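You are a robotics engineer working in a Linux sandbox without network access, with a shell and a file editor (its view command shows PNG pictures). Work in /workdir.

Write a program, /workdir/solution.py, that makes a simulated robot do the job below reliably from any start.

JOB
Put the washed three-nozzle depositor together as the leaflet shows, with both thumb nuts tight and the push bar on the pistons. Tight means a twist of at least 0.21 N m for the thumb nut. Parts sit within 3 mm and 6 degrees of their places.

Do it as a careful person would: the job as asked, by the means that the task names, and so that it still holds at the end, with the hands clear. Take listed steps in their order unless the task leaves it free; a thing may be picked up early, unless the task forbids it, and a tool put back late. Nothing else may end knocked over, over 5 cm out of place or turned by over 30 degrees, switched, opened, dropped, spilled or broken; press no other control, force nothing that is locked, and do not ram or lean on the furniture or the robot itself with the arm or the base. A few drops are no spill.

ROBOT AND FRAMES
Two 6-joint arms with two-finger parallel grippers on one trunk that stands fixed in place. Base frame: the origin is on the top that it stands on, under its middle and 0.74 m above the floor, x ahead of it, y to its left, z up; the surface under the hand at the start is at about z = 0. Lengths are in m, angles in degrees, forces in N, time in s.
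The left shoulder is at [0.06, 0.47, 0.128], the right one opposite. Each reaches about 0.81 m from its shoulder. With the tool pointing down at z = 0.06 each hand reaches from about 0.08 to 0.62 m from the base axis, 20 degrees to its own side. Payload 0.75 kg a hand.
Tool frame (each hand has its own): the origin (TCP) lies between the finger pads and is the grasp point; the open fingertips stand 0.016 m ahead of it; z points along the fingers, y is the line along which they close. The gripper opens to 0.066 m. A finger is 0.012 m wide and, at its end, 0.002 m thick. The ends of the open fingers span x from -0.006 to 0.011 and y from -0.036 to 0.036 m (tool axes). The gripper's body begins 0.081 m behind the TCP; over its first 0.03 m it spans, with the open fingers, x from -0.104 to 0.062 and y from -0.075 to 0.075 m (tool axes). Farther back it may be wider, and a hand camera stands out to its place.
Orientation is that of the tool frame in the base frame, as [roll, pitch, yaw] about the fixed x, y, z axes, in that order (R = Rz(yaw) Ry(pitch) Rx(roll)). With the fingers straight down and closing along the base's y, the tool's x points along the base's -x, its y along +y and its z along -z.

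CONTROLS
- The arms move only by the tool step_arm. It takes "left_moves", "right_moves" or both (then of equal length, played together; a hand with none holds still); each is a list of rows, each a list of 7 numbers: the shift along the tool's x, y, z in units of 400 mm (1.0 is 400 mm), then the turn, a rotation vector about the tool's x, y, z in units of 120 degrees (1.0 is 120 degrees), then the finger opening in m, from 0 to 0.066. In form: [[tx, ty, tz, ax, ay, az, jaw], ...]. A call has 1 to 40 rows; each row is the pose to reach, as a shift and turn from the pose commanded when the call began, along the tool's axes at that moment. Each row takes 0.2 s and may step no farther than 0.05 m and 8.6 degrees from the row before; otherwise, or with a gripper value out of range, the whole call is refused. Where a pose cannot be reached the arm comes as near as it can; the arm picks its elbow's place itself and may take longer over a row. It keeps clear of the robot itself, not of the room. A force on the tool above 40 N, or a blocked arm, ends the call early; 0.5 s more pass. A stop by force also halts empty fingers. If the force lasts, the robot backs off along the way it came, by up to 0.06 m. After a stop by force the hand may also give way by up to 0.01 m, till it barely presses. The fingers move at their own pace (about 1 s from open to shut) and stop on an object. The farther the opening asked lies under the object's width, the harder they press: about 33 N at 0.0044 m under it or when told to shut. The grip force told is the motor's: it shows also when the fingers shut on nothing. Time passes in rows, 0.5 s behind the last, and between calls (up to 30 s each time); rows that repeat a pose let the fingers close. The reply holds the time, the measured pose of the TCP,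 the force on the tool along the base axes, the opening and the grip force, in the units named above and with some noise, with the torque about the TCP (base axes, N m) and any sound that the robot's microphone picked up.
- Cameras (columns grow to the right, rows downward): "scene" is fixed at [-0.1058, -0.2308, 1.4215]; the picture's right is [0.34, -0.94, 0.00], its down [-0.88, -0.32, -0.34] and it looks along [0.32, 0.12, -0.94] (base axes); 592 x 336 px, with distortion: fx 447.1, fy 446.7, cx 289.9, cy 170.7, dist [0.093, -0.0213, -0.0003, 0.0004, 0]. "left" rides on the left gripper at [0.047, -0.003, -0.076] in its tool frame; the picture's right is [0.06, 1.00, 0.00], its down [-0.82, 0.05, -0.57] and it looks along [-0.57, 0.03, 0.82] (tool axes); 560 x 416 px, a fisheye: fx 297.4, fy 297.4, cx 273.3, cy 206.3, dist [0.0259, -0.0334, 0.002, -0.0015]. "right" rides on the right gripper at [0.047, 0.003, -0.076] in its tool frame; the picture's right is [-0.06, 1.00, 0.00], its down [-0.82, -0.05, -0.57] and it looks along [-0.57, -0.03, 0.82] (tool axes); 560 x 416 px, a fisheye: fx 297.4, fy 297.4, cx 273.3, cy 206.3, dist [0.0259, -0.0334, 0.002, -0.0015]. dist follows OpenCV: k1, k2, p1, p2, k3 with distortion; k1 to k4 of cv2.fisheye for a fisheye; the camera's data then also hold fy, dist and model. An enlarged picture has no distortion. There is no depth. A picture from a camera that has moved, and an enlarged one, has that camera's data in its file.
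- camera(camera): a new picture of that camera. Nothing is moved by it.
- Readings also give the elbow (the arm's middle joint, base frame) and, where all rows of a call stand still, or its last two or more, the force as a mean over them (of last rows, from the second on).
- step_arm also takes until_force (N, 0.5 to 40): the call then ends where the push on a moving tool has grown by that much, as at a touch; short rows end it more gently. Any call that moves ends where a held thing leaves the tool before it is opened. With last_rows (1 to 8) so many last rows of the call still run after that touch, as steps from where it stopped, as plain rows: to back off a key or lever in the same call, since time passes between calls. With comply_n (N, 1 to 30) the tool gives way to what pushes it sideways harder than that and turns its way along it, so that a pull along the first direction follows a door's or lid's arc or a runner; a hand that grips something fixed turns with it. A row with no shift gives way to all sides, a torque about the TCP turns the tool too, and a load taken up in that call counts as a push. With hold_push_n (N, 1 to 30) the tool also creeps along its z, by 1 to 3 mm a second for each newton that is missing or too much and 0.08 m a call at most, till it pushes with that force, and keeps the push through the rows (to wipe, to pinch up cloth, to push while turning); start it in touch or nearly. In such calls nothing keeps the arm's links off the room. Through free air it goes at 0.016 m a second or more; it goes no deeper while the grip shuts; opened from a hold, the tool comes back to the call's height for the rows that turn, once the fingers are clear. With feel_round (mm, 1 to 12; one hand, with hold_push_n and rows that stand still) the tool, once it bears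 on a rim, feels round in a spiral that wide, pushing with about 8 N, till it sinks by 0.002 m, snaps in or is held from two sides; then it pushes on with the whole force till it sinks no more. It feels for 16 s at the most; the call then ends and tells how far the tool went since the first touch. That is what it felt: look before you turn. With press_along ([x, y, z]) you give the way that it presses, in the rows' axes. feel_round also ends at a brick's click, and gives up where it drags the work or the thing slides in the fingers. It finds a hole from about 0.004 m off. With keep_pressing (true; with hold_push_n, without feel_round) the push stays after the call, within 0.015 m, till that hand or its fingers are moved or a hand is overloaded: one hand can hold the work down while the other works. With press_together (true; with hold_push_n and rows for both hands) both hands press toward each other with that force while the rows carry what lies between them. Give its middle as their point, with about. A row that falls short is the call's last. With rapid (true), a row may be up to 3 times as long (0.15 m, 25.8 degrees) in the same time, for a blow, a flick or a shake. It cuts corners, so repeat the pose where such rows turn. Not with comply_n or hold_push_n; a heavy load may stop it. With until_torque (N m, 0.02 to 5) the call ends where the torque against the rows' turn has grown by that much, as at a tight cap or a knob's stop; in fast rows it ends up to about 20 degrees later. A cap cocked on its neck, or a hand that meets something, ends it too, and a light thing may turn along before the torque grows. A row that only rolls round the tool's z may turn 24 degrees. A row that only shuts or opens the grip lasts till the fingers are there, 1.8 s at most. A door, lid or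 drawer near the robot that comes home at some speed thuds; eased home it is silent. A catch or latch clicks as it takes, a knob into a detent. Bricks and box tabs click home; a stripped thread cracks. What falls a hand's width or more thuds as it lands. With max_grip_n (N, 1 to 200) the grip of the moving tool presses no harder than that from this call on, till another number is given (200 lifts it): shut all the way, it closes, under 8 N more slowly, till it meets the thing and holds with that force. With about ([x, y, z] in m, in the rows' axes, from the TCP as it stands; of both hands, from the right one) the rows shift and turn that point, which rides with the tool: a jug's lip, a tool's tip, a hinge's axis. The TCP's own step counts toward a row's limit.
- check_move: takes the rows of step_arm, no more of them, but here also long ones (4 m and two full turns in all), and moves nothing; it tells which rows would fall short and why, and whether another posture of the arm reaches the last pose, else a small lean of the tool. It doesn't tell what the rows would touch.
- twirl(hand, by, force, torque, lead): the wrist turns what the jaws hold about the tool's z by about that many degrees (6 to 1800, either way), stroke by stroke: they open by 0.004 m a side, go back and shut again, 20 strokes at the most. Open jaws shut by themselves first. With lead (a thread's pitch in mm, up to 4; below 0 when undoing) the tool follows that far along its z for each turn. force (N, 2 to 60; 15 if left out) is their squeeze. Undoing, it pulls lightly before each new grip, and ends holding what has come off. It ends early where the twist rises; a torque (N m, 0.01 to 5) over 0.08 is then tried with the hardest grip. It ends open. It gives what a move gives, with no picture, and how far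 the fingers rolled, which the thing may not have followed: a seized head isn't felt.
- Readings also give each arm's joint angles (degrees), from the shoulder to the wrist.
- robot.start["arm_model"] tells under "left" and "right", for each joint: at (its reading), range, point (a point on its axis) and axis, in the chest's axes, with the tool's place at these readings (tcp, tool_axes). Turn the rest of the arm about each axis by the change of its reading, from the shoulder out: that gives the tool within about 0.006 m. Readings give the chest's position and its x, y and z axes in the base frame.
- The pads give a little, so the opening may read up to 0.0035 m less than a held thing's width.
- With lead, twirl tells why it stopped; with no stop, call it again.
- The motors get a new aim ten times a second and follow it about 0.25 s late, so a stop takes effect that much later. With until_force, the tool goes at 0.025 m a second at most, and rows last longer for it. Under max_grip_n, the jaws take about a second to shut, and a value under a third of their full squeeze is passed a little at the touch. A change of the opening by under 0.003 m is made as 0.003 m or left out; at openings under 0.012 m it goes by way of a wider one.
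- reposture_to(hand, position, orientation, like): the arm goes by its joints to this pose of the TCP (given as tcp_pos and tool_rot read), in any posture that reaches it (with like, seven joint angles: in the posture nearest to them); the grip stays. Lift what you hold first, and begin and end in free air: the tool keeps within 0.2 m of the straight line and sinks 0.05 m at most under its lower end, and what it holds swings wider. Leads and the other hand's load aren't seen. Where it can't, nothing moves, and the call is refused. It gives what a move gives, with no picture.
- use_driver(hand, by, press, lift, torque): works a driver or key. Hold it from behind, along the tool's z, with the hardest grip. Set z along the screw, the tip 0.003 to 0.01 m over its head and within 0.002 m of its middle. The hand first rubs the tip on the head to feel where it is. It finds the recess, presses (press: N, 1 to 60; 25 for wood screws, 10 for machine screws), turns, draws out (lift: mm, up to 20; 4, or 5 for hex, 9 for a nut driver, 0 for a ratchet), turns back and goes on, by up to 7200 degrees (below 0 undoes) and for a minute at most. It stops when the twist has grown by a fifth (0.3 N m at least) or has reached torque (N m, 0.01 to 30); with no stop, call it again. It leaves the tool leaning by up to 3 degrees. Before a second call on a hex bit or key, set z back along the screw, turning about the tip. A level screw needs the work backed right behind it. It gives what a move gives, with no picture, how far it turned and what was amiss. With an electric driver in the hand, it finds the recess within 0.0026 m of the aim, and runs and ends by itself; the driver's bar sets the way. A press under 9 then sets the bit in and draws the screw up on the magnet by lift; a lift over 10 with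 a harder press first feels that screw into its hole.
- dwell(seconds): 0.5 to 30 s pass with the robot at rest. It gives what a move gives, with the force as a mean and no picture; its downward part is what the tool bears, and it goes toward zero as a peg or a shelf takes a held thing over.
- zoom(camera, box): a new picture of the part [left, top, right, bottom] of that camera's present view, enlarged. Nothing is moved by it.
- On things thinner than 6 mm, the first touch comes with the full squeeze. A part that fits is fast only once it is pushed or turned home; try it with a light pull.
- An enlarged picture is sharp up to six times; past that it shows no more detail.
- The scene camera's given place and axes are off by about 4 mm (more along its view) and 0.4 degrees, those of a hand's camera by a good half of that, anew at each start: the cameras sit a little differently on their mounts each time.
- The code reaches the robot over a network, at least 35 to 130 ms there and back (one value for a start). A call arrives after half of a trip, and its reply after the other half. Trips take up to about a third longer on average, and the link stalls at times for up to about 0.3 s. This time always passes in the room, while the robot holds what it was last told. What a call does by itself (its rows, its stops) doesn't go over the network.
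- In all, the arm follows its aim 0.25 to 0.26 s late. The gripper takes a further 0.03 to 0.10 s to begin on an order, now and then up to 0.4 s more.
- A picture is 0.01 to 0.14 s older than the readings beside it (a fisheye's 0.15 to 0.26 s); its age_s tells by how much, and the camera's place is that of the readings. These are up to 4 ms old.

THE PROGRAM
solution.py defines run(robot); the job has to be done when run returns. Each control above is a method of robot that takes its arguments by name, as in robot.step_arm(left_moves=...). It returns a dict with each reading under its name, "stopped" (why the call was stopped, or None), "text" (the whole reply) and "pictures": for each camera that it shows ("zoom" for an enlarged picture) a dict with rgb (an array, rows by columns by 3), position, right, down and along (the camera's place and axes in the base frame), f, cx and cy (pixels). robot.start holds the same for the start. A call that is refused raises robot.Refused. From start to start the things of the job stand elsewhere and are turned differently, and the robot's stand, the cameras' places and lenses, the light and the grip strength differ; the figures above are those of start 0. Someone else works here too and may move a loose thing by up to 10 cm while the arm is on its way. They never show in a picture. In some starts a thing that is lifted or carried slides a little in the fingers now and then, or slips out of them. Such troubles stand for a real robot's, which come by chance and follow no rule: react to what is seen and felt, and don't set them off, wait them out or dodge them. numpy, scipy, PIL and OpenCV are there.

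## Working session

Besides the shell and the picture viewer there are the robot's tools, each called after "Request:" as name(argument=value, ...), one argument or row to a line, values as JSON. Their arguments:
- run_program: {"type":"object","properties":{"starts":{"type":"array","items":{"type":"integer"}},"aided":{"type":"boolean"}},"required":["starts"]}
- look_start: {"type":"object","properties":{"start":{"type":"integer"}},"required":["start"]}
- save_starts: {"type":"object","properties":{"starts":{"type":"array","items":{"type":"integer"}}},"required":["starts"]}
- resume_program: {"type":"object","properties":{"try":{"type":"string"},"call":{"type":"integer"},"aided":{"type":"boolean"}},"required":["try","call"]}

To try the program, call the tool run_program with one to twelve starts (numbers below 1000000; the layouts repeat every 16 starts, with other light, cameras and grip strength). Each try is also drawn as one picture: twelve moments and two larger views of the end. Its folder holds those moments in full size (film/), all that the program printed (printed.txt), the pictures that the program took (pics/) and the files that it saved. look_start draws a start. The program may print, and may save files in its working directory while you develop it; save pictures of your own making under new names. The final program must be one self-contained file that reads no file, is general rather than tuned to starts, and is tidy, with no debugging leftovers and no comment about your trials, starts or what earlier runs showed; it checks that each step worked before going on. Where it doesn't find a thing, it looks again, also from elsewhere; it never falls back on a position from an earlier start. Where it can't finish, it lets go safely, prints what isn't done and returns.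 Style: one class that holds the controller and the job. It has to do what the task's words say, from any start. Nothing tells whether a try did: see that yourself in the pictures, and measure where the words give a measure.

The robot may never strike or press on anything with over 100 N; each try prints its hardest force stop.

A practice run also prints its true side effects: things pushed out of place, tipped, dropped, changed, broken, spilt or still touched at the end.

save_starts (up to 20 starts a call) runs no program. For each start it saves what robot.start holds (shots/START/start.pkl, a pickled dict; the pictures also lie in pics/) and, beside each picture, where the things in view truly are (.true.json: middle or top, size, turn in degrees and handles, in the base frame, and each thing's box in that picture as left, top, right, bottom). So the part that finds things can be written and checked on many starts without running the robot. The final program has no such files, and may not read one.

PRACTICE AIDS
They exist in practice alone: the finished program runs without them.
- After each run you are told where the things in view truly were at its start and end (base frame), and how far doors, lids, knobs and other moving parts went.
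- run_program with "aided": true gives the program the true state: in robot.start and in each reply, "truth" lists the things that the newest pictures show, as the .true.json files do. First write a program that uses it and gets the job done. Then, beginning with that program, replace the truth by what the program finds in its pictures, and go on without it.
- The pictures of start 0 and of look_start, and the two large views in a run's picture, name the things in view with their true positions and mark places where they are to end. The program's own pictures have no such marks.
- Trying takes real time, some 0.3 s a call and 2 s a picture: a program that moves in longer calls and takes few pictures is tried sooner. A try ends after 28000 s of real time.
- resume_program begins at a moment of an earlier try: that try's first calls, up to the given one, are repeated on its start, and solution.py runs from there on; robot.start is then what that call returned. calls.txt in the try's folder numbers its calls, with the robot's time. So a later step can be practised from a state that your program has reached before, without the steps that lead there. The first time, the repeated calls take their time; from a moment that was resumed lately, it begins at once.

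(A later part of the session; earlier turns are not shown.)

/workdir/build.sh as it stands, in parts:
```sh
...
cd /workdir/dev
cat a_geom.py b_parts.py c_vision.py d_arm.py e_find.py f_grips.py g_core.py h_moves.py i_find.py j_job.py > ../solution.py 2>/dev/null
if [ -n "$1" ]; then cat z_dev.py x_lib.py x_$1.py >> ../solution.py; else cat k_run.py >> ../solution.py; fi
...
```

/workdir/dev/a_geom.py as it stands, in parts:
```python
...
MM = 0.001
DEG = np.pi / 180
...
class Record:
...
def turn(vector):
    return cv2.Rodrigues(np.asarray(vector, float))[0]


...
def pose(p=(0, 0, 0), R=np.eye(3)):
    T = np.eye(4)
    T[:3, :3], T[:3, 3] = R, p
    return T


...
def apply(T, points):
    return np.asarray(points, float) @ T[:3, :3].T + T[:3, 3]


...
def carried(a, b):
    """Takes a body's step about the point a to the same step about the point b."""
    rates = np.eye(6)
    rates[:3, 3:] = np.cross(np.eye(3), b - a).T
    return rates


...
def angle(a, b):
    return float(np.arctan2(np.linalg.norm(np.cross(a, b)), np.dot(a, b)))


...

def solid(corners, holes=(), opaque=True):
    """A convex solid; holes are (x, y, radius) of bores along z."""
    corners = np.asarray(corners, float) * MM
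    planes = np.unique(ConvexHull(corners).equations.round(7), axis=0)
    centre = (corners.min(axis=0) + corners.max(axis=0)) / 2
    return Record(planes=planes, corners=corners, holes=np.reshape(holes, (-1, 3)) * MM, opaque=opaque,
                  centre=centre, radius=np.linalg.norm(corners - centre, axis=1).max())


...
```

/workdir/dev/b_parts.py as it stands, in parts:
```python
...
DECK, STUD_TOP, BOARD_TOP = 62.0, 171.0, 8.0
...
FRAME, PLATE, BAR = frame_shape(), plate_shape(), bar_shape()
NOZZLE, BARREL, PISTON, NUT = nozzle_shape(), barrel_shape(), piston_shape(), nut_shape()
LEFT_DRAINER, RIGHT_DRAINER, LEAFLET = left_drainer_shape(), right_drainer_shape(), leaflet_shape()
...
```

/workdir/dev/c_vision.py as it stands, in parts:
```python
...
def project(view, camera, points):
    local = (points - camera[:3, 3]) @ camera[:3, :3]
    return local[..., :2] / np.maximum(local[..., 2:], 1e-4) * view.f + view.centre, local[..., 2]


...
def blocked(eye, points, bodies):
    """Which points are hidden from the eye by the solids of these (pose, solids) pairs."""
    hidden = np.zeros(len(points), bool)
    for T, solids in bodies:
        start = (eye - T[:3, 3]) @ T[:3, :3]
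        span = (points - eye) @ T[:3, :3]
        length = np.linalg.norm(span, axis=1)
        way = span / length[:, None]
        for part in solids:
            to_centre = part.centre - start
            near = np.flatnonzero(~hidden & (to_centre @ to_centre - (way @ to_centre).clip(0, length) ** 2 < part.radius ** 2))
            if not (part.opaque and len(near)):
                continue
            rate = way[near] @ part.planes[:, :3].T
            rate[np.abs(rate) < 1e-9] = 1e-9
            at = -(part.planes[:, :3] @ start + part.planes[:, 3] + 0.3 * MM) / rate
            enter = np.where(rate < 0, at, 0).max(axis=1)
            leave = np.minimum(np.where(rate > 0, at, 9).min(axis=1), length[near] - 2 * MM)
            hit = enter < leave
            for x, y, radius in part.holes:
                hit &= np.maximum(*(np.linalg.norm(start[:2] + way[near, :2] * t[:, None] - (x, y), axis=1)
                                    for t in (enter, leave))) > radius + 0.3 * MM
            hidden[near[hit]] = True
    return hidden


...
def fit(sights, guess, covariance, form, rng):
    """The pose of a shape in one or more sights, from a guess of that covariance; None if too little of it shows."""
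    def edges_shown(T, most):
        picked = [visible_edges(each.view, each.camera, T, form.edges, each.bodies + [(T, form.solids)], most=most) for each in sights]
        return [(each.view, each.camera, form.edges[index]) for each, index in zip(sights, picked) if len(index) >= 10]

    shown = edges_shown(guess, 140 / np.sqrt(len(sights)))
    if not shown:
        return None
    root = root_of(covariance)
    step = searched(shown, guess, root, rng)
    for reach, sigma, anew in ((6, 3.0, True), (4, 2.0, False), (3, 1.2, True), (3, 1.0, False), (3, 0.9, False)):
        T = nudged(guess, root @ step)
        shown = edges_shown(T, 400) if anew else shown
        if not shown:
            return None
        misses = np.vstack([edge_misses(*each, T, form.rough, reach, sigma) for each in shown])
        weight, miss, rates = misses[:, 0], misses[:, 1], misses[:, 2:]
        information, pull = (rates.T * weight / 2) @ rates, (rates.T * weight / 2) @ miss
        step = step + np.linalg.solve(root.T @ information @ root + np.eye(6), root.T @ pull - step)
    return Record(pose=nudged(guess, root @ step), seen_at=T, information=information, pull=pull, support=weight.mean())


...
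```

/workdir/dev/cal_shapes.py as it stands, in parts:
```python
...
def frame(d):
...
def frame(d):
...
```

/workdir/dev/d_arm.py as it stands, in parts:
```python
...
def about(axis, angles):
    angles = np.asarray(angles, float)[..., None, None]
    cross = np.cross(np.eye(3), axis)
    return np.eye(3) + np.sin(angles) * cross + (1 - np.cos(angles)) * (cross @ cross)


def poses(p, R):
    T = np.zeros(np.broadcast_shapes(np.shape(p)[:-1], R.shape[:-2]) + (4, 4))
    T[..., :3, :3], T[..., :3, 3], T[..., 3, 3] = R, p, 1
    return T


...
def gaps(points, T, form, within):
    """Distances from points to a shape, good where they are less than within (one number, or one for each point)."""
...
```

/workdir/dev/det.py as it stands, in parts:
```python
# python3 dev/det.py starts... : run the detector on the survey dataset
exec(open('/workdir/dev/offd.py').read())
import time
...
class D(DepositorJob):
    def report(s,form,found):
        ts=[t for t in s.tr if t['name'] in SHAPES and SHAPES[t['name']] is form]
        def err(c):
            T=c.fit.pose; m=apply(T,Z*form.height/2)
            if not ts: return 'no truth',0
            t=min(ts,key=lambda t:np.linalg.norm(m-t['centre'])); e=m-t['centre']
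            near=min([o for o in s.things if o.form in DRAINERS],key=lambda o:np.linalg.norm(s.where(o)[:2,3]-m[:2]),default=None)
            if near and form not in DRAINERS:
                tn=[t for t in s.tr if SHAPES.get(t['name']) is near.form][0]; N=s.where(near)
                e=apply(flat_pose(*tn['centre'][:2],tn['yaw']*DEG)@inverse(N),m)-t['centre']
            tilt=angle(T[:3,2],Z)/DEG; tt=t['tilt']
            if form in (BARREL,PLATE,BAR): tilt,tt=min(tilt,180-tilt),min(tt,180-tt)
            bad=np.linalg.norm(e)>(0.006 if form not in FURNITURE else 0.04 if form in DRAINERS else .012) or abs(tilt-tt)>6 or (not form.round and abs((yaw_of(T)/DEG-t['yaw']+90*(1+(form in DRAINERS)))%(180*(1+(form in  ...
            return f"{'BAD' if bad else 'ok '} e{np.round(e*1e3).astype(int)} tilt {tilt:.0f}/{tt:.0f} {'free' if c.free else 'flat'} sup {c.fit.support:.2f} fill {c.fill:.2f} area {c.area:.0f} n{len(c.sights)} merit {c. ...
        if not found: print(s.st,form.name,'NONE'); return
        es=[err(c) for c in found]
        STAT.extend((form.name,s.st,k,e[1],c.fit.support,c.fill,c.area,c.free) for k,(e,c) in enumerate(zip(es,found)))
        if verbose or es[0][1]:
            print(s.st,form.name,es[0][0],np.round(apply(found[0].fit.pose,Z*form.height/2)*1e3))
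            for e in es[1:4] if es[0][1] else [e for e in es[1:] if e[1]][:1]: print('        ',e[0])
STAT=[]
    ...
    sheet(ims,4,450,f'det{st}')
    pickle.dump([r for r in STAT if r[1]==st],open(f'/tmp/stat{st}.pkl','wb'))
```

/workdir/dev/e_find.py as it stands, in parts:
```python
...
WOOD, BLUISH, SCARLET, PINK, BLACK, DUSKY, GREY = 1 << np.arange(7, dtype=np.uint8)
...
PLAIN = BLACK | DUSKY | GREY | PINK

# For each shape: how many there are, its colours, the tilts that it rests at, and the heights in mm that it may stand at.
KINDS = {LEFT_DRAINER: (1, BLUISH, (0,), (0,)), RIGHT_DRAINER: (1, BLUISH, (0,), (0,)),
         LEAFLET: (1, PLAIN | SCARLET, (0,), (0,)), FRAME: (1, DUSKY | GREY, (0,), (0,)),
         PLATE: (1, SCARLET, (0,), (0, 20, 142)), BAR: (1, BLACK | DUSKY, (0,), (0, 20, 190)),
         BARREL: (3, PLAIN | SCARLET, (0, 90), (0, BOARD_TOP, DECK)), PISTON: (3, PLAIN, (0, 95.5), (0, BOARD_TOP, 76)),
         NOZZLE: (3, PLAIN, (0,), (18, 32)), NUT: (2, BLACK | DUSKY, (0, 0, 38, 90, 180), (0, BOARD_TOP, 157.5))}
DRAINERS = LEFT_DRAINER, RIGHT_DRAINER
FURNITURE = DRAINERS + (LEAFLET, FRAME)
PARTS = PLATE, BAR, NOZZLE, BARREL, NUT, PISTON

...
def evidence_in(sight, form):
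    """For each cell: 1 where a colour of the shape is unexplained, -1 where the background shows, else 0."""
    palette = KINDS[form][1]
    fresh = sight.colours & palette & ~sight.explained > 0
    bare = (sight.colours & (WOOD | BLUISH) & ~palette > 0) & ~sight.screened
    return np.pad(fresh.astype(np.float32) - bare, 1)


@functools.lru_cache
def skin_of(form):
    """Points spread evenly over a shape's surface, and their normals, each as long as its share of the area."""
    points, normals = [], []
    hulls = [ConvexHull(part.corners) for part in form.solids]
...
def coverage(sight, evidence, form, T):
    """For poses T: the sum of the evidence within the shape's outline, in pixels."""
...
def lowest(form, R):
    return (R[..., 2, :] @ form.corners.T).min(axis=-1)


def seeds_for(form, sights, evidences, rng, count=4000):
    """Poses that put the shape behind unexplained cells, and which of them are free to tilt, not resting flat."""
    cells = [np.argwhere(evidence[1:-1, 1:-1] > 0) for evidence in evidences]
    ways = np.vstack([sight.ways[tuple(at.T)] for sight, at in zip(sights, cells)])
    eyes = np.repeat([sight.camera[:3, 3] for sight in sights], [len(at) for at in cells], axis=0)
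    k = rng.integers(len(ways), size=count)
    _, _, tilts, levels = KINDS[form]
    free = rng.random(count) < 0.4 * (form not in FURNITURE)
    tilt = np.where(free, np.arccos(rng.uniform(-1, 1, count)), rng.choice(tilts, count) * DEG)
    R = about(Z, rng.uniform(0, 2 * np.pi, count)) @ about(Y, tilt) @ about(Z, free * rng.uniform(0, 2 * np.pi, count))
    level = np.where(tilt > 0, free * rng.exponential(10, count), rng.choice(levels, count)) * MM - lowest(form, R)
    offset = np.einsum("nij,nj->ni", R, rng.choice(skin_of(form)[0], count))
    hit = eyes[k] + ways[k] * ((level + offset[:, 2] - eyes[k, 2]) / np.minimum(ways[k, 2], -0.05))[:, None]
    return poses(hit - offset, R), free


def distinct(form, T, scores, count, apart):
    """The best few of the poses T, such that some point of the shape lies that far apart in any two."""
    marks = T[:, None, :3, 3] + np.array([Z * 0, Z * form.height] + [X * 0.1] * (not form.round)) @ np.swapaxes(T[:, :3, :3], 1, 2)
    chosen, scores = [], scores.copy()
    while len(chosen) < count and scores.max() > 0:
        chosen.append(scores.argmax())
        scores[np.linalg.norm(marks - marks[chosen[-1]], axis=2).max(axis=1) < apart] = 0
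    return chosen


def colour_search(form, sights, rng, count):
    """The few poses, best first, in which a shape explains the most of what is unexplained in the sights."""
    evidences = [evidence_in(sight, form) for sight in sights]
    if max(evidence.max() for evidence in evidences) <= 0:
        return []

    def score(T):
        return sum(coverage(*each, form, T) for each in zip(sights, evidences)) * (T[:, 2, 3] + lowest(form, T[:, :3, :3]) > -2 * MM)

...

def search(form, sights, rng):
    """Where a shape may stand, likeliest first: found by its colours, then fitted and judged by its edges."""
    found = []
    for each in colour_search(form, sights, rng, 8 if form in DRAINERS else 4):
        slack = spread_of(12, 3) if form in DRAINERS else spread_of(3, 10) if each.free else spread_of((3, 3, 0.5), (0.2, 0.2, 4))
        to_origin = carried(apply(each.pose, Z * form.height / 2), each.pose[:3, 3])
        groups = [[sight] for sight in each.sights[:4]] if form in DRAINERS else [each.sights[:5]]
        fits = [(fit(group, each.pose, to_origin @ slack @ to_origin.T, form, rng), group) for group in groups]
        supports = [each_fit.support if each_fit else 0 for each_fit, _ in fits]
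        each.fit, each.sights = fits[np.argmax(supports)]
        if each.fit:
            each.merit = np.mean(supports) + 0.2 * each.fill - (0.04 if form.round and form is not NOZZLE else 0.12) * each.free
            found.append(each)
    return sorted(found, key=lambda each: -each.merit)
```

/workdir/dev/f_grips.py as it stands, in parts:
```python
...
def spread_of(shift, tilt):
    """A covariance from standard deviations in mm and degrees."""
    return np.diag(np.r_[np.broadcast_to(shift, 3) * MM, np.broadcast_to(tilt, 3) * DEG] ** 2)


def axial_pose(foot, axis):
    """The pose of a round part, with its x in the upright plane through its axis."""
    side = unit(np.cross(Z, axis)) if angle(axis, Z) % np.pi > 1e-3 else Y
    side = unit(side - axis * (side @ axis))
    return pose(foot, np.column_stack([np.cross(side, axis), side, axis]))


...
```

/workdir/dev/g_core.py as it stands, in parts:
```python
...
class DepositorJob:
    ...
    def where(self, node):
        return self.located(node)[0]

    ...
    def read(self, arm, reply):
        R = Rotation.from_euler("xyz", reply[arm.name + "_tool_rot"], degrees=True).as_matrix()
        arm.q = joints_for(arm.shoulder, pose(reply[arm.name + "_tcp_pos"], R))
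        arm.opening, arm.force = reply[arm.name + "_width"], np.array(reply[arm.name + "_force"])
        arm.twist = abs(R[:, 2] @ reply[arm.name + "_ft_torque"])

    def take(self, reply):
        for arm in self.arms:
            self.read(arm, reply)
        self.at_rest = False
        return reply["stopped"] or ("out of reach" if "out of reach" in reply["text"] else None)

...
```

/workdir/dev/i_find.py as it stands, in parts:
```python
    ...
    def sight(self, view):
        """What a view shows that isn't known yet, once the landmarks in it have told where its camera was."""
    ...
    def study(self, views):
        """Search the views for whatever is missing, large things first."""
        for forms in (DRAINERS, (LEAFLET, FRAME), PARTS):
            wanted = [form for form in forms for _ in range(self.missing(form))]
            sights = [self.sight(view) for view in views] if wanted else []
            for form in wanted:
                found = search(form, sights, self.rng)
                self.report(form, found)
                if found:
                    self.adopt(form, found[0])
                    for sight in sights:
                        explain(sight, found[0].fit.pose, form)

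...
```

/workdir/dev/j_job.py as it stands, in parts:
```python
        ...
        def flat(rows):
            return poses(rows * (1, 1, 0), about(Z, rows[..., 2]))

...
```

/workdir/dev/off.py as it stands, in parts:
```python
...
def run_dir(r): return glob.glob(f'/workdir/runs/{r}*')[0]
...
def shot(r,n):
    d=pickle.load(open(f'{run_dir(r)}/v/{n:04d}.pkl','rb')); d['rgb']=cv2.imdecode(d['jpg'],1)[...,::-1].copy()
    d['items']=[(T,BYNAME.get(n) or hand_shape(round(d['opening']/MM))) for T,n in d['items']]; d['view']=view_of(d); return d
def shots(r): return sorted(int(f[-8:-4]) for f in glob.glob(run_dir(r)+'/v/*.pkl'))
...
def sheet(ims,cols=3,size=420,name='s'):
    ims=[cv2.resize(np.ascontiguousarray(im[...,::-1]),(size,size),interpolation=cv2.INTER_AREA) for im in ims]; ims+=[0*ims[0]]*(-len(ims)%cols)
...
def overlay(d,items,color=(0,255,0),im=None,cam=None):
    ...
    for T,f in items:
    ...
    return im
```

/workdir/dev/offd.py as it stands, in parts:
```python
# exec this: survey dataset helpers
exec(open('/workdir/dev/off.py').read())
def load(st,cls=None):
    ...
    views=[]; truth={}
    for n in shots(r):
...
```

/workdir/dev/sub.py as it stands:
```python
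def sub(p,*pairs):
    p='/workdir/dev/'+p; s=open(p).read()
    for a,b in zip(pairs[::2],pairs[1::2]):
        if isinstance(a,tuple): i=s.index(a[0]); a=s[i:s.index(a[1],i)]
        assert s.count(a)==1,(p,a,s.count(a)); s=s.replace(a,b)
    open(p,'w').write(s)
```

```bash
cd /workdir && cat > /tmp/a.py <<'EOF'
exec(open('/workdir/dev/offd.py').read())
class D(DepositorJob):
    def report(s,*a): pass
s,V,tr=load(24,D); s.study(V); ims=[]
for v in V:
    S=s.sight(v); e=evidence_in(S,BARREL)[1:-1,1:-1]; up=lambda m:cv2.resize(m.astype(np.uint8),(561,561),interpolation=0)[:560,:560]>0
    im=v.raw.copy(); im[up(S.explained==255)]=im[up(S.explained==255)]*.6+(0,70,0); im[up(e>0)]=(255,0,255); ims.append(im)
sheet(ims,4,400)
EOF
python3 /tmp/a.py
```

```text
(no output)
```

View /workdir/pics/s.png

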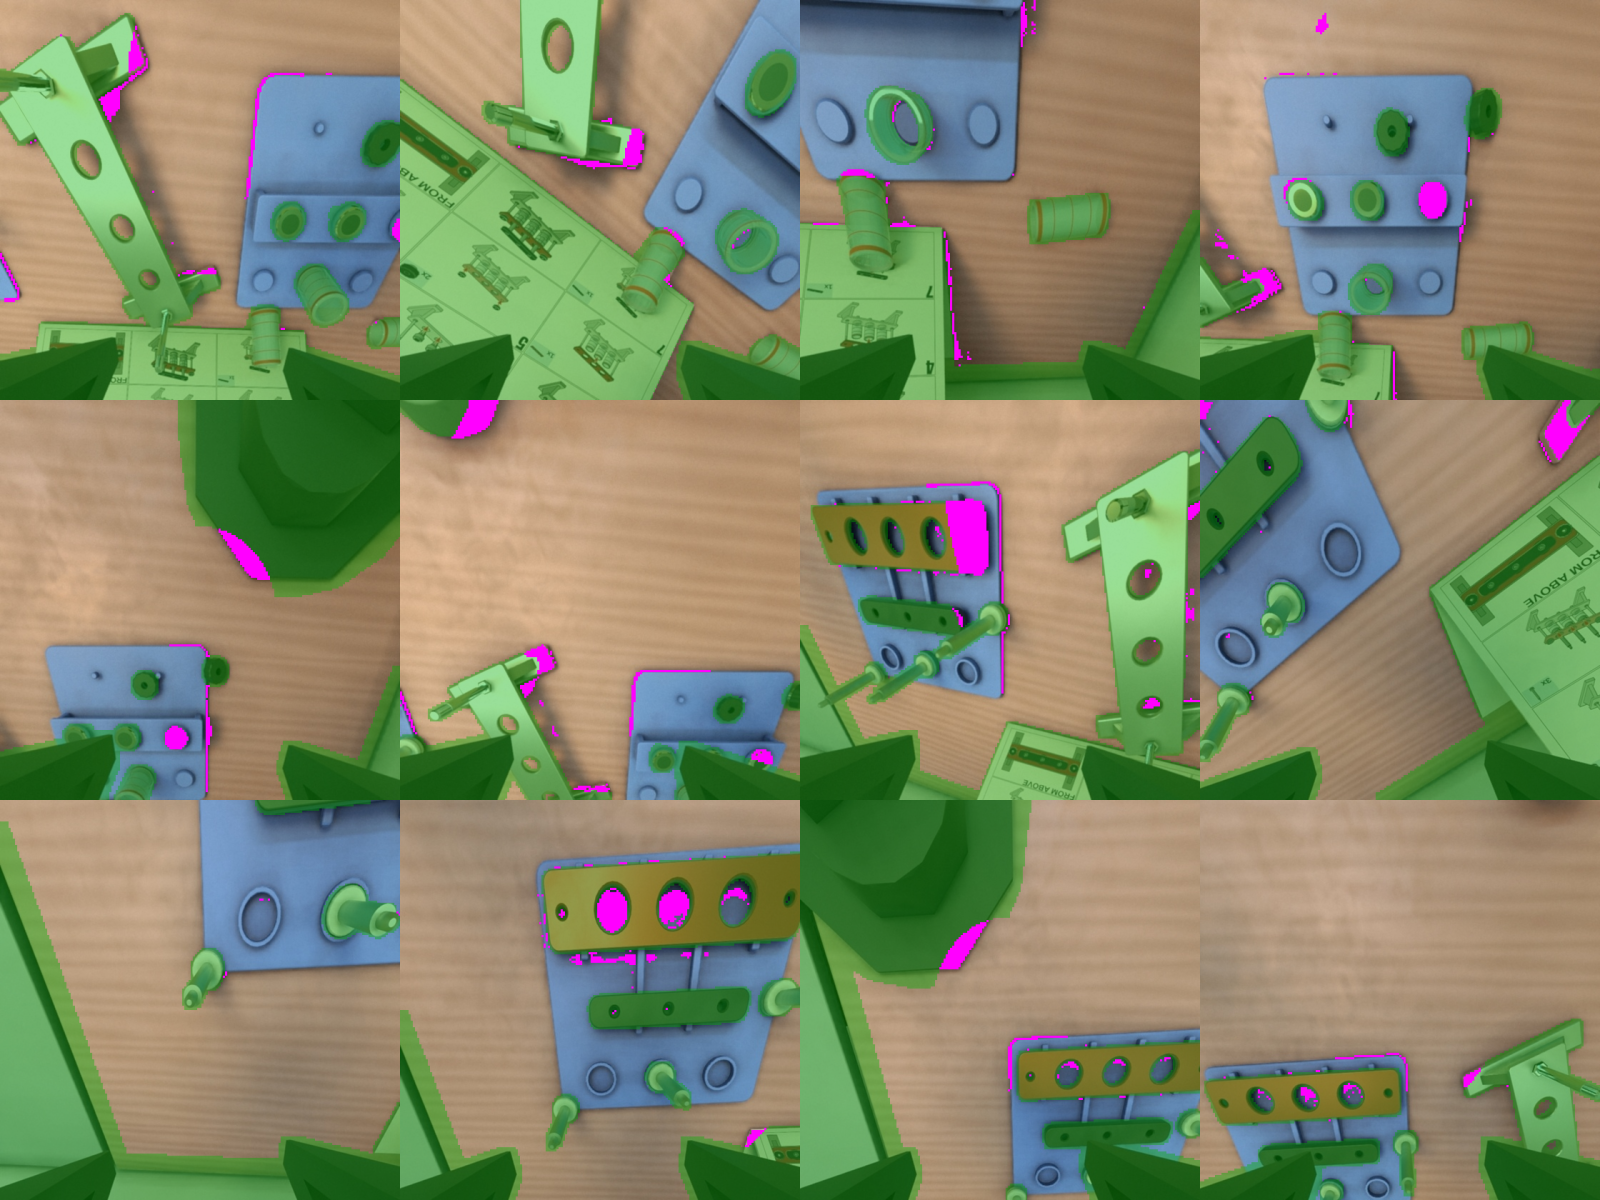

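```bash
cd /workdir && python3 - <<'EOF'
exec(open('/workdir/dev/sub.py').read())
sub('c_vision.py','''            near = np.flatnonzero(~hidden & (to_centre @ to_centre - (way @ to_centre).clip(0, length) ** 2 < part.radius ** 2))
            if not (part.opaque and len(near)):
''','''            near = np.flatnonzero(~hidden & (to_centre @ to_centre - (way @ to_centre).clip(0) ** 2 < part.radius ** 2))
            if not len(near):
''','pull=pull, support=weight.mean())','pull=pull, support=weight.mean(), count=len(weight))')
sub('a_geom.py','def solid(corners, holes=(), opaque=True):','def solid(corners, holes=()):',' opaque=opaque,\n','\n')
sub('e_find.py',('# For each shape: how many','DRAINERS ='),'''# For each shape: how many there are, its colours, the tilts that it rests at,
# and the heights in mm that it stands at on the table, on a drainer and on the frame.
KINDS = {LEFT_DRAINER: (1, BLUISH, (0,), (0, 0, 0)), RIGHT_DRAINER: (1, BLUISH, (0,), (0, 0, 0)),
         LEAFLET: (1, PLAIN | SCARLET, (0,), (0, 0, 0)), FRAME: (1, DUSKY | GREY, (0,), (0, 0, 0)),
         PLATE: (1, SCARLET, (0,), (0, 20, 142)), BAR: (1, BLACK | DUSKY, (0,), (0, 20, 190)),
         BARREL: (3, PLAIN | SCARLET, (0, 90), (0, BOARD_TOP, DECK)), PISTON: (3, PLAIN, (0, 95.5), (0, BOARD_TOP, 76)),
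         NOZZLE: (3, PLAIN, (0,), (0, 18, 32)), NUT: (2, BLACK | DUSKY, (0, 38), (0, BOARD_TOP, 157.5))}
''','PARTS = PLATE, BAR, NOZZLE, BARREL, NUT, PISTON','PARTS = PLATE, BAR, BARREL, NOZZLE, NUT, PISTON',
'''    return np.pad(fresh.astype(np.float32) - bare, 1)
''','''    return np.pad(fresh.astype(np.float32) - bare, 1)


def isolated(evidence):
    """Evidence for a small thing, which counts the less the more there is round it."""
    return np.where(evidence > 0, 1 - cv2.GaussianBlur(evidence.clip(0), (0, 0), 6), 0.6 * evidence)
''',
('def seeds_for(','def distinct('),'''def set_down(form, T, free, things):
    """The poses T, but for those that are free, each brought to rest on what stands under it."""
    under = np.zeros(len(T), int)
    for place, support in things:
        if support in DRAINERS + (FRAME,):
            over = T[:, :3, 3] * (1, 1, 0) + Z * (DECK - 4 if support is FRAME else 4) * MM
            under[gaps(over, place, support, 0.01) < 0] = 1 + (support is FRAME)
    level = np.where(T[:, 2, 2] > 0.999, np.take(KINDS[form][3], under), np.take((0, BOARD_TOP, DECK), under)) * MM
    T[~free, 2, 3] = (level - lowest(form, T[:, :3, :3]))[~free]
    return T


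def seeds_for(form, sights, evidences, rng, count=5000):
    """Poses that put the shape behind unexplained cells, and which of them are free to tilt, not resting flat."""
    cells = [np.argwhere(evidence[1:-1, 1:-1] > 0) for evidence in evidences]
    ways = np.vstack([sight.ways[tuple(at.T)] for sight, at in zip(sights, cells)])
    eyes = np.repeat([sight.camera[:3, 3] for sight in sights], [len(at) for at in cells], axis=0)
    k = rng.integers(len(ways), size=count)
    _, _, tilts, levels = KINDS[form]
    free = rng.random(count) < 0.5 * (form not in FURNITURE)
    tilt = np.where(free, np.arccos(rng.uniform(-1, 1, count)), rng.choice(tilts, count) * DEG)
    R = about(Z, rng.uniform(0, 2 * np.pi, count)) @ about(Y, tilt) @ about(Z, free * rng.uniform(0, 2 * np.pi, count))
    level = np.where(tilt > 0, free * rng.exponential(10, count), rng.choice(levels, count)) * MM - lowest(form, R)
    offset = np.einsum("nij,nj->ni", R, rng.choice(skin_of(form)[0], count))
    hit = eyes[k] + ways[k] * ((level + offset[:, 2] - eyes[k, 2]) / np.minimum(ways[k, 2], -0.05))[:, None]
    return poses(hit - offset, R), free


''',
('def colour_search(','def search('),'''def colour_search(form, sights, things, rng):
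    """The few poses in which a shape explains the most of what is unexplained in the sights."""
    evidences = [evidence_in(sight, form) for sight in sights]
    if max(evidence.max() for evidence in evidences) <= 0:
        return []
    weighed = [isolated(evidence) for evidence in evidences] if form in (NOZZLE, NUT, PISTON) else evidences
    middle = Z * form.height / 2
    size = np.linalg.norm(form.corners - middle, axis=1).max()

    def score(T):
        return sum(coverage(*each, form, T) for each in zip(sights, weighed)) * (T[:, 2, 3] + lowest(form, T[:, :3, :3]) > -3 * MM)

    def best_of_both_kinds(count, apart):
        return [k for kind in (False, True) for k in distinct(form, T, scores * (free == kind), count, apart * size)]

    T, free = seeds_for(form, sights, evidences, rng)
    scores = score(set_down(form, T, free, things))
    keep = best_of_both_kinds(20, 0.5)
    T, free, scores = T[keep], free[keep], scores[keep]
    for scale in np.geomspace(0.25 * size, 0.02 * size, 12) if keep else ():
        steps = rng.normal(size=(len(T), 30, 6)) * np.where(free[:, None], 1, (1, 1, 0, 0, 0, 1))[:, None] * scale
        steps *= np.linspace(0, 1.5, 30)[:, None] * np.r_[np.ones(3), np.full(3, 1.5 / size)]
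        R = Rotation.from_rotvec(steps[..., 3:].reshape(-1, 3)).as_matrix().reshape(len(T), -1, 3, 3) @ T[:, None, :3, :3]
        tries = poses((T[:, :3, 3] + T[:, :3, :3] @ middle)[:, None] + steps[..., :3] - R @ middle, R).reshape(-1, 4, 4)
        scores = score(set_down(form, tries, np.repeat(free, 30), things)).reshape(len(T), -1)
        T, scores = tries[30 * np.arange(len(T)) + scores.argmax(axis=1)], scores.max(axis=1)
    found = []
    for k in best_of_both_kinds(8 if form in DRAINERS else 5, 0.25) if keep else ():
        net, whole = np.array([[coverage(sight, each, form, T[k:k + 1])[0] for each in (evidence, np.abs(evidence))]
                               for sight, evidence in zip(sights, evidences)]).T
        found.append(Record(pose=T[k], free=free[k], area=scores[k], fill=net.sum() / whole.sum(),
                            sights=[sights[i] for i in np.argsort(-net) if net[i] > 0.1 * net.max()]))
    return found


''','def search(form, sights, rng):','def search(form, sights, things, rng):','colour_search(form, sights, rng, 8 if form in DRAINERS else 4)','colour_search(form, sights, things, rng)',
('        supports = [','            found.append(each)'),'''        fits = [(result, group) for result, group in fits if result]
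        if fits and (len(each.sights) > 1):
            each.fit, each.sights = max(fits, key=lambda pair: pair[0].count * (pair[0].support - 0.35))
            each.merit = each.fit.support + 0.2 * each.fill - (0.04 if form.round and form is not NOZZLE else 0.12) * each.free
            if form in DRAINERS:
                each.merit = sum(result.count * (result.support - 0.35) for result, _ in fits) / 500
''')
sub('i_find.py','search(form, sights, self.rng)','search(form, sights, [(self.where(thing), thing.form) for thing in self.things], self.rng)')
sub('det.py',"if verbose or es[0][1]:","if verbose or es[0][1] and not (form is NUT and np.abs(np.array(es[0][0].split('[')[1].split(']')[0].split(),float)).max()<6):","es[1:4] if es[0][1] else","([e for e in es[1:] if not e[1]][:1]) if es[0][1] else")
EOF
cat > det.sh <<'EOF'
#!/bin/bash
cd /workdir; ./build.sh survey; (python3 dev/det.py $1 16 17 18 19 20 21 22 23 > /tmp/d1.txt &  python3 dev/det.py $1 24 25 26 27 28 29 30 31 > /tmp/d2.txt; wait); cat /tmp/d1.txt /tmp/d2.txt | grep -v time | head -${N:-45}; grep -h time /tmp/d1.txt | tr '\n' ' '
EOF
chmod +x det.sh; ./det.sh
```

```text
16 piston BAD e[ 81 434  41] tilt 121/95 free sup 0.48 fill 0.68 area 228 n2 merit 0.58 [601. 282.  52.]
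         ok  e[3 0 0] tilt 95/95 flat sup 0.35 fill 0.68 area 5792 n4 merit 0.49
27 barrel drainer BAD e[19 27 -6] tilt 7/0 flat sup 0.71 fill 0.93 area 331154 n1 merit 0.86 [357. 336.  18.]
27 nozzle BAD e[-1  1  0] tilt 6/0 free sup 0.51 fill 0.90 area 8204 n5 merit 0.57 [327. 245.  40.]
         ok  e[ 1 -1  0] tilt 0/0 flat sup 0.38 fill 0.91 area 8238 n5 merit 0.56
29 piston BAD e[ 4  3 -4] tilt 51/45 free sup 0.44 fill 0.87 area 3157 n4 merit 0.57 [ 513. -180.   51.]
         ok  e[-1  3  3] tilt 43/45 free sup 0.40 fill 0.82 area 3316 n4 merit 0.53
16 time 13 17 time 14 18 time 13 19 time 13 20 time 13 21 time 13 22 time 13 23 time 13 
```

```bash
cd /workdir && python3 - <<'EOF'
exec(open('/workdir/dev/sub.py').read())
sub('e_find.py',('        net, whole =','                            sights='),'''        net, telling, whole = np.array([[coverage(sight, each, form, T[k:k + 1])[0] for each in (evidence, np.abs(evidence), np.pad(1 + 0 * evidence[1:-1, 1:-1], 1))]
                                        for sight, evidence in zip(sights, evidences)]).T
        found.append(Record(pose=T[k], free=free[k], area=scores[k], fill=net.sum() / (0.7 * telling + 0.3 * whole).sum(),
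''')
sub('det.py',"    ims=[]\n","""    S=[s.sight(v) for v in V]; s.st=-st; vb=verbose; ST=sys.stdout; sys.stdout=open('/dev/null','w')
    for f in PARTS: s.report(f,search(f,S,[(s.where(t),t.form) for t in s.things],s.rng))
    sys.stdout=ST; ims=[]
""","if r[1]==st]","if abs(r[1])==st]","c.area,c.free)","c.area,c.free,c.merit)")
EOF
cat > dev/stat.py <<'EOF'
import pickle,numpy as np
R=[r for st in range(16,32) for r in pickle.load(open(f'/tmp/stat{st}.pkl','rb'))]
for n in dict.fromkeys(r[0] for r in R):
    f=lambda L:' '.join(f'{abs(r[1])}:{r[8]:.2f}({r[4]:.2f},{r[5]:.2f}{"F"*int(r[7])})' for r in L[:4])
    print(n,'\n  chosen',f(sorted([r for r in R if r[0]==n and r[1]>0 and r[2]==0],key=lambda r:r[8])),'\n  extra ',f(sorted([r for r in R if r[0]==n and r[1]<0 and r[2]==0],key=lambda r:-r[8])))
EOF
./det.sh; echo; python3 dev/stat.py
```

```text
27 barrel drainer BAD e[19 27 -6] tilt 7/0 flat sup 0.71 fill 0.88 area 331154 n1 merit 0.86 [357. 336.  18.]
27 nozzle BAD e[-1  1  0] tilt 6/0 free sup 0.51 fill 0.84 area 8204 n5 merit 0.56 [327. 245.  40.]
         ok  e[ 1 -1  0] tilt 0/0 flat sup 0.38 fill 0.82 area 8238 n5 merit 0.55
16 time 14 17 time 14 18 time 14 19 time 13 20 time 13 21 time 15 22 time 13 23 time 13 
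barrel drainer 
  chosen 28:0.74(0.71,0.91) 19:0.75(0.70,0.88) 20:0.78(0.71,0.89) 17:0.83(0.73,0.92) 
  extra  
piston drainer 
  chosen 17:0.50(0.64,0.74) 18:0.52(0.80,0.72) 20:0.54(0.84,0.75) 26:0.54(0.80,0.64) 
  extra  
leaflet 
  chosen 28:0.72(0.56,0.80) 31:0.73(0.56,0.83) 23:0.74(0.58,0.81) 24:0.78(0.62,0.82) 
  extra  
frame 
  chosen 31:0.55(0.41,0.70) 27:0.55(0.39,0.79) 24:0.55(0.40,0.75) 21:0.56(0.41,0.75) 
  extra  
clamp plate 
  chosen 26:0.72(0.58,0.71) 31:0.78(0.61,0.85) 20:0.81(0.65,0.80) 18:0.82(0.65,0.83) 
  extra  
push bar 
  chosen 26:0.64(0.47,0.83) 16:0.65(0.47,0.87) 22:0.65(0.48,0.85) 18:0.65(0.48,0.88) 
  extra  22:0.49(0.31,0.86) 18:0.46(0.43,0.16) 16:0.33(0.42,0.13F) 27:0.33(0.29,0.20)
barrel 
  chosen 19:0.46(0.36,0.53) 29:0.47(0.36,0.55) 19:0.50(0.38,0.61) 28:0.50(0.38,0.62) 
  extra  16:0.49(0.47,0.09) 20:0.34(0.29,0.24) 25:0.33(0.17,0.83) 23:0.28(0.20,0.60F)
nozzle 
  chosen 27:0.56(0.51,0.84F) 27:0.67(0.50,0.86) 17:0.68(0.50,0.94) 19:0.68(0.51,0.89) 
  extra  18:0.56(0.61,0.36F) 17:0.40(0.39,0.68F) 22:0.31(0.37,0.31F) 31:0.31(0.27,0.18)
thumb nut 
  chosen 20:0.60(0.43,0.87) 29:0.63(0.46,0.87) 29:0.63(0.46,0.87) 31:0.68(0.49,0.92) 
  extra  16:0.47(0.41,0.28) 25:0.37(0.23,0.70) 31:0.36(0.30,0.33) 21:0.36(0.31,0.48F)
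piston 
  chosen 27:0.43(0.34,0.65F) 18:0.45(0.33,0.60) 16:0.49(0.35,0.66) 28:0.49(0.37,0.61) 
  extra  24:0.67(0.62,0.21) 20:0.45(0.39,0.32) 27:0.43(0.37,0.31) 31:0.43(0.43,0.22F)
```

View /workdir/pics/det27.png

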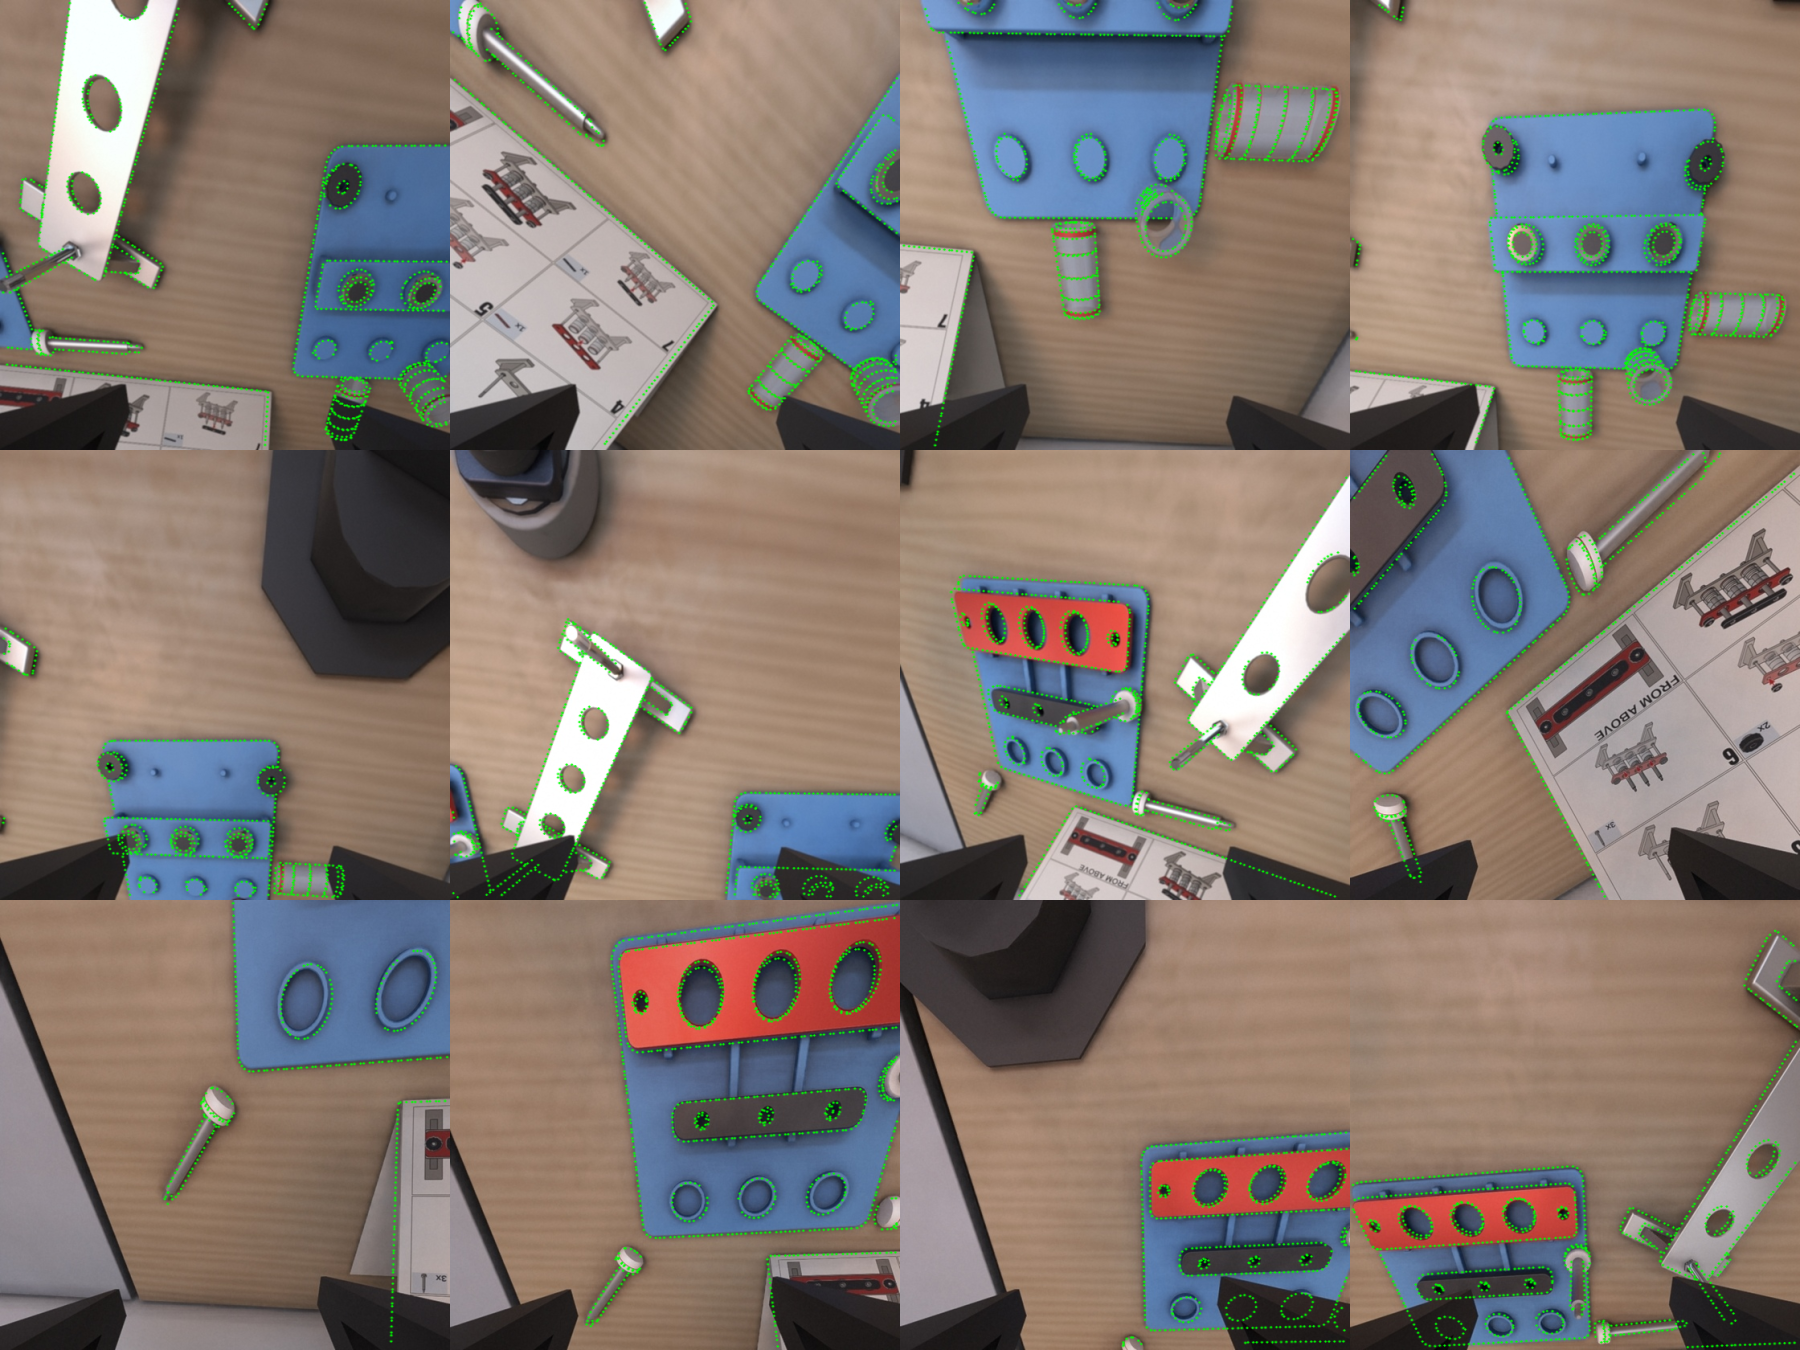

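```bash
cd /workdir
cat > /tmp/a.py <<'EOF'
exec(open('/workdir/dev/off.py').read())
import time
rng=np.random.default_rng(0); ims=[]
for r in ('027_start13','027_start15','026_start2'):
    n0=0
    for n in shots(r):
        d=pickle.load(open(f'{run_dir(r)}/v/{n:04d}.pkl','rb'))
        if d['f']<450 or n<n0+4: continue
        c=[i for i,(T,name) in enumerate(d['items']) if name=='thumb nut' and np.linalg.norm(T[:3,3]-d['tool'][:3,3])<(.02 if d['held']=='thumb nut' else .07 if T[2,3]<.1 else 0)]
        if not c: continue
        d=shot(r,n); T=d['items'][c[0]][0]; n0=n
        S=[Record(view=d['view'],camera=d['cam'],bodies=[(A,f.solids) for i,(A,f) in enumerate(d['items']) if i!=c[0]])]
        mid=apply(T,Z*.011); t0=time.time()
        dirs=[T[:3,2]]+[turn(Z*h)@turn(Y*t*DEG)@Z for t,k in ((0,1),(25,6),(50,9),(80,12),(115,9),(150,5),(180,1)) for h in np.arange(k)*2*np.pi/k]
        F=[]
        for a in dirs:
            G=axial_pose(mid-a*.011,a); o=carried(mid,G[:3,3]); f=fit(S,G,o@spread_of(2,8)@o.T,NUT,rng)
            if f: F.append(f)
        if not F: continue
        b=max(F,key=lambda f:f.support); w=max([f for f in F if angle(f.pose[:3,2],b.pose[:3,2])>15*DEG],key=lambda f:f.support)
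        tt=[t['tilt'] for t in d['truth'] if t['name']=='thumb nut' and np.linalg.norm(mid-t['centre'])<.03]
        print(r[-2:],n,d['held'] and 'H',f'prior {F[0].support:.2f} best {b.support:.2f} tilt {angle(b.pose[:3,2],Z)/DEG:.0f} true {tt} | wrong {w.support:.2f} at {angle(w.pose[:3,2],b.pose[:3,2])/DEG:.0f} t{time.time()-t0:.1f}')
        im=overlay(d,[(b.pose,NUT)]); p,z=project(d['view'],d['cam'],mid); h=int(.028*d['f']/z)
        im=cv2.resize(cv2.getRectSubPix(im,(2*h,2*h),tuple(map(float,p))),(230,230)); cv2.putText(im,f'{r[-2:]} {n}',(4,16),0,.5,(255,255,0),1); ims.append(im)
sheet(ims[:40],8,230)
EOF
python3 /tmp/a.py | head -50
```

```text
13 289 None prior 0.43 best 0.62 tilt 44 true [38] | wrong 0.46 at 25 t0.5
13 315 H prior 0.36 best 0.69 tilt 89 true [90] | wrong 0.62 at 177 t0.5
13 319 H prior 0.26 best 0.65 tilt 89 true [90] | wrong 0.65 at 177 t0.5
13 326 H prior 0.26 best 0.73 tilt 89 true [91] | wrong 0.64 at 178 t0.5
13 331 H prior 0.30 best 0.69 tilt 90 true [91] | wrong 0.65 at 180 t0.5
13 342 H prior 0.29 best 0.64 tilt 91 true [91] | wrong 0.62 at 179 t0.5
13 348 H prior 0.25 best 0.68 tilt 91 true [91] | wrong 0.62 at 180 t0.5
13 359 H prior 0.22 best 0.67 tilt 89 true [90] | wrong 0.62 at 179 t0.5
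13 365 H prior 0.26 best 0.68 tilt 90 true [91] | wrong 0.63 at 179 t0.5
13 412 None prior 0.31 best 0.74 tilt 89 true [90] | wrong 0.46 at 179 t0.5
13 447 None prior 0.50 best 0.78 tilt 89 true [90] | wrong 0.50 at 174 t0.4
13 469 None prior 0.54 best 0.73 tilt 179 true [] | wrong 0.54 at 175 t0.4
13 494 None prior 0.55 best 0.75 tilt 179 true [] | wrong 0.57 at 176 t0.5
15 286 None prior 0.72 best 0.73 tilt 0 true [0] | wrong 0.47 at 31 t0.4
15 305 None prior 0.69 best 0.69 tilt 1 true [0] | wrong 0.48 at 33 t0.5
15 309 None prior 0.66 best 0.67 tilt 2 true [0] | wrong 0.50 at 28 t0.5
15 342 None prior 0.65 best 0.65 tilt 12 true [11] | wrong 0.56 at 15 t0.5
t2 1729 None prior 0.65 best 0.65 tilt 3 true [0] | wrong 0.57 at 15 t0.5
t2 1752 None prior 0.68 best 0.70 tilt 0 true [0] | wrong 0.49 at 33 t0.5
t2 1756 None prior 0.74 best 0.74 tilt 0 true [0] | wrong 0.55 at 23 t0.4
```

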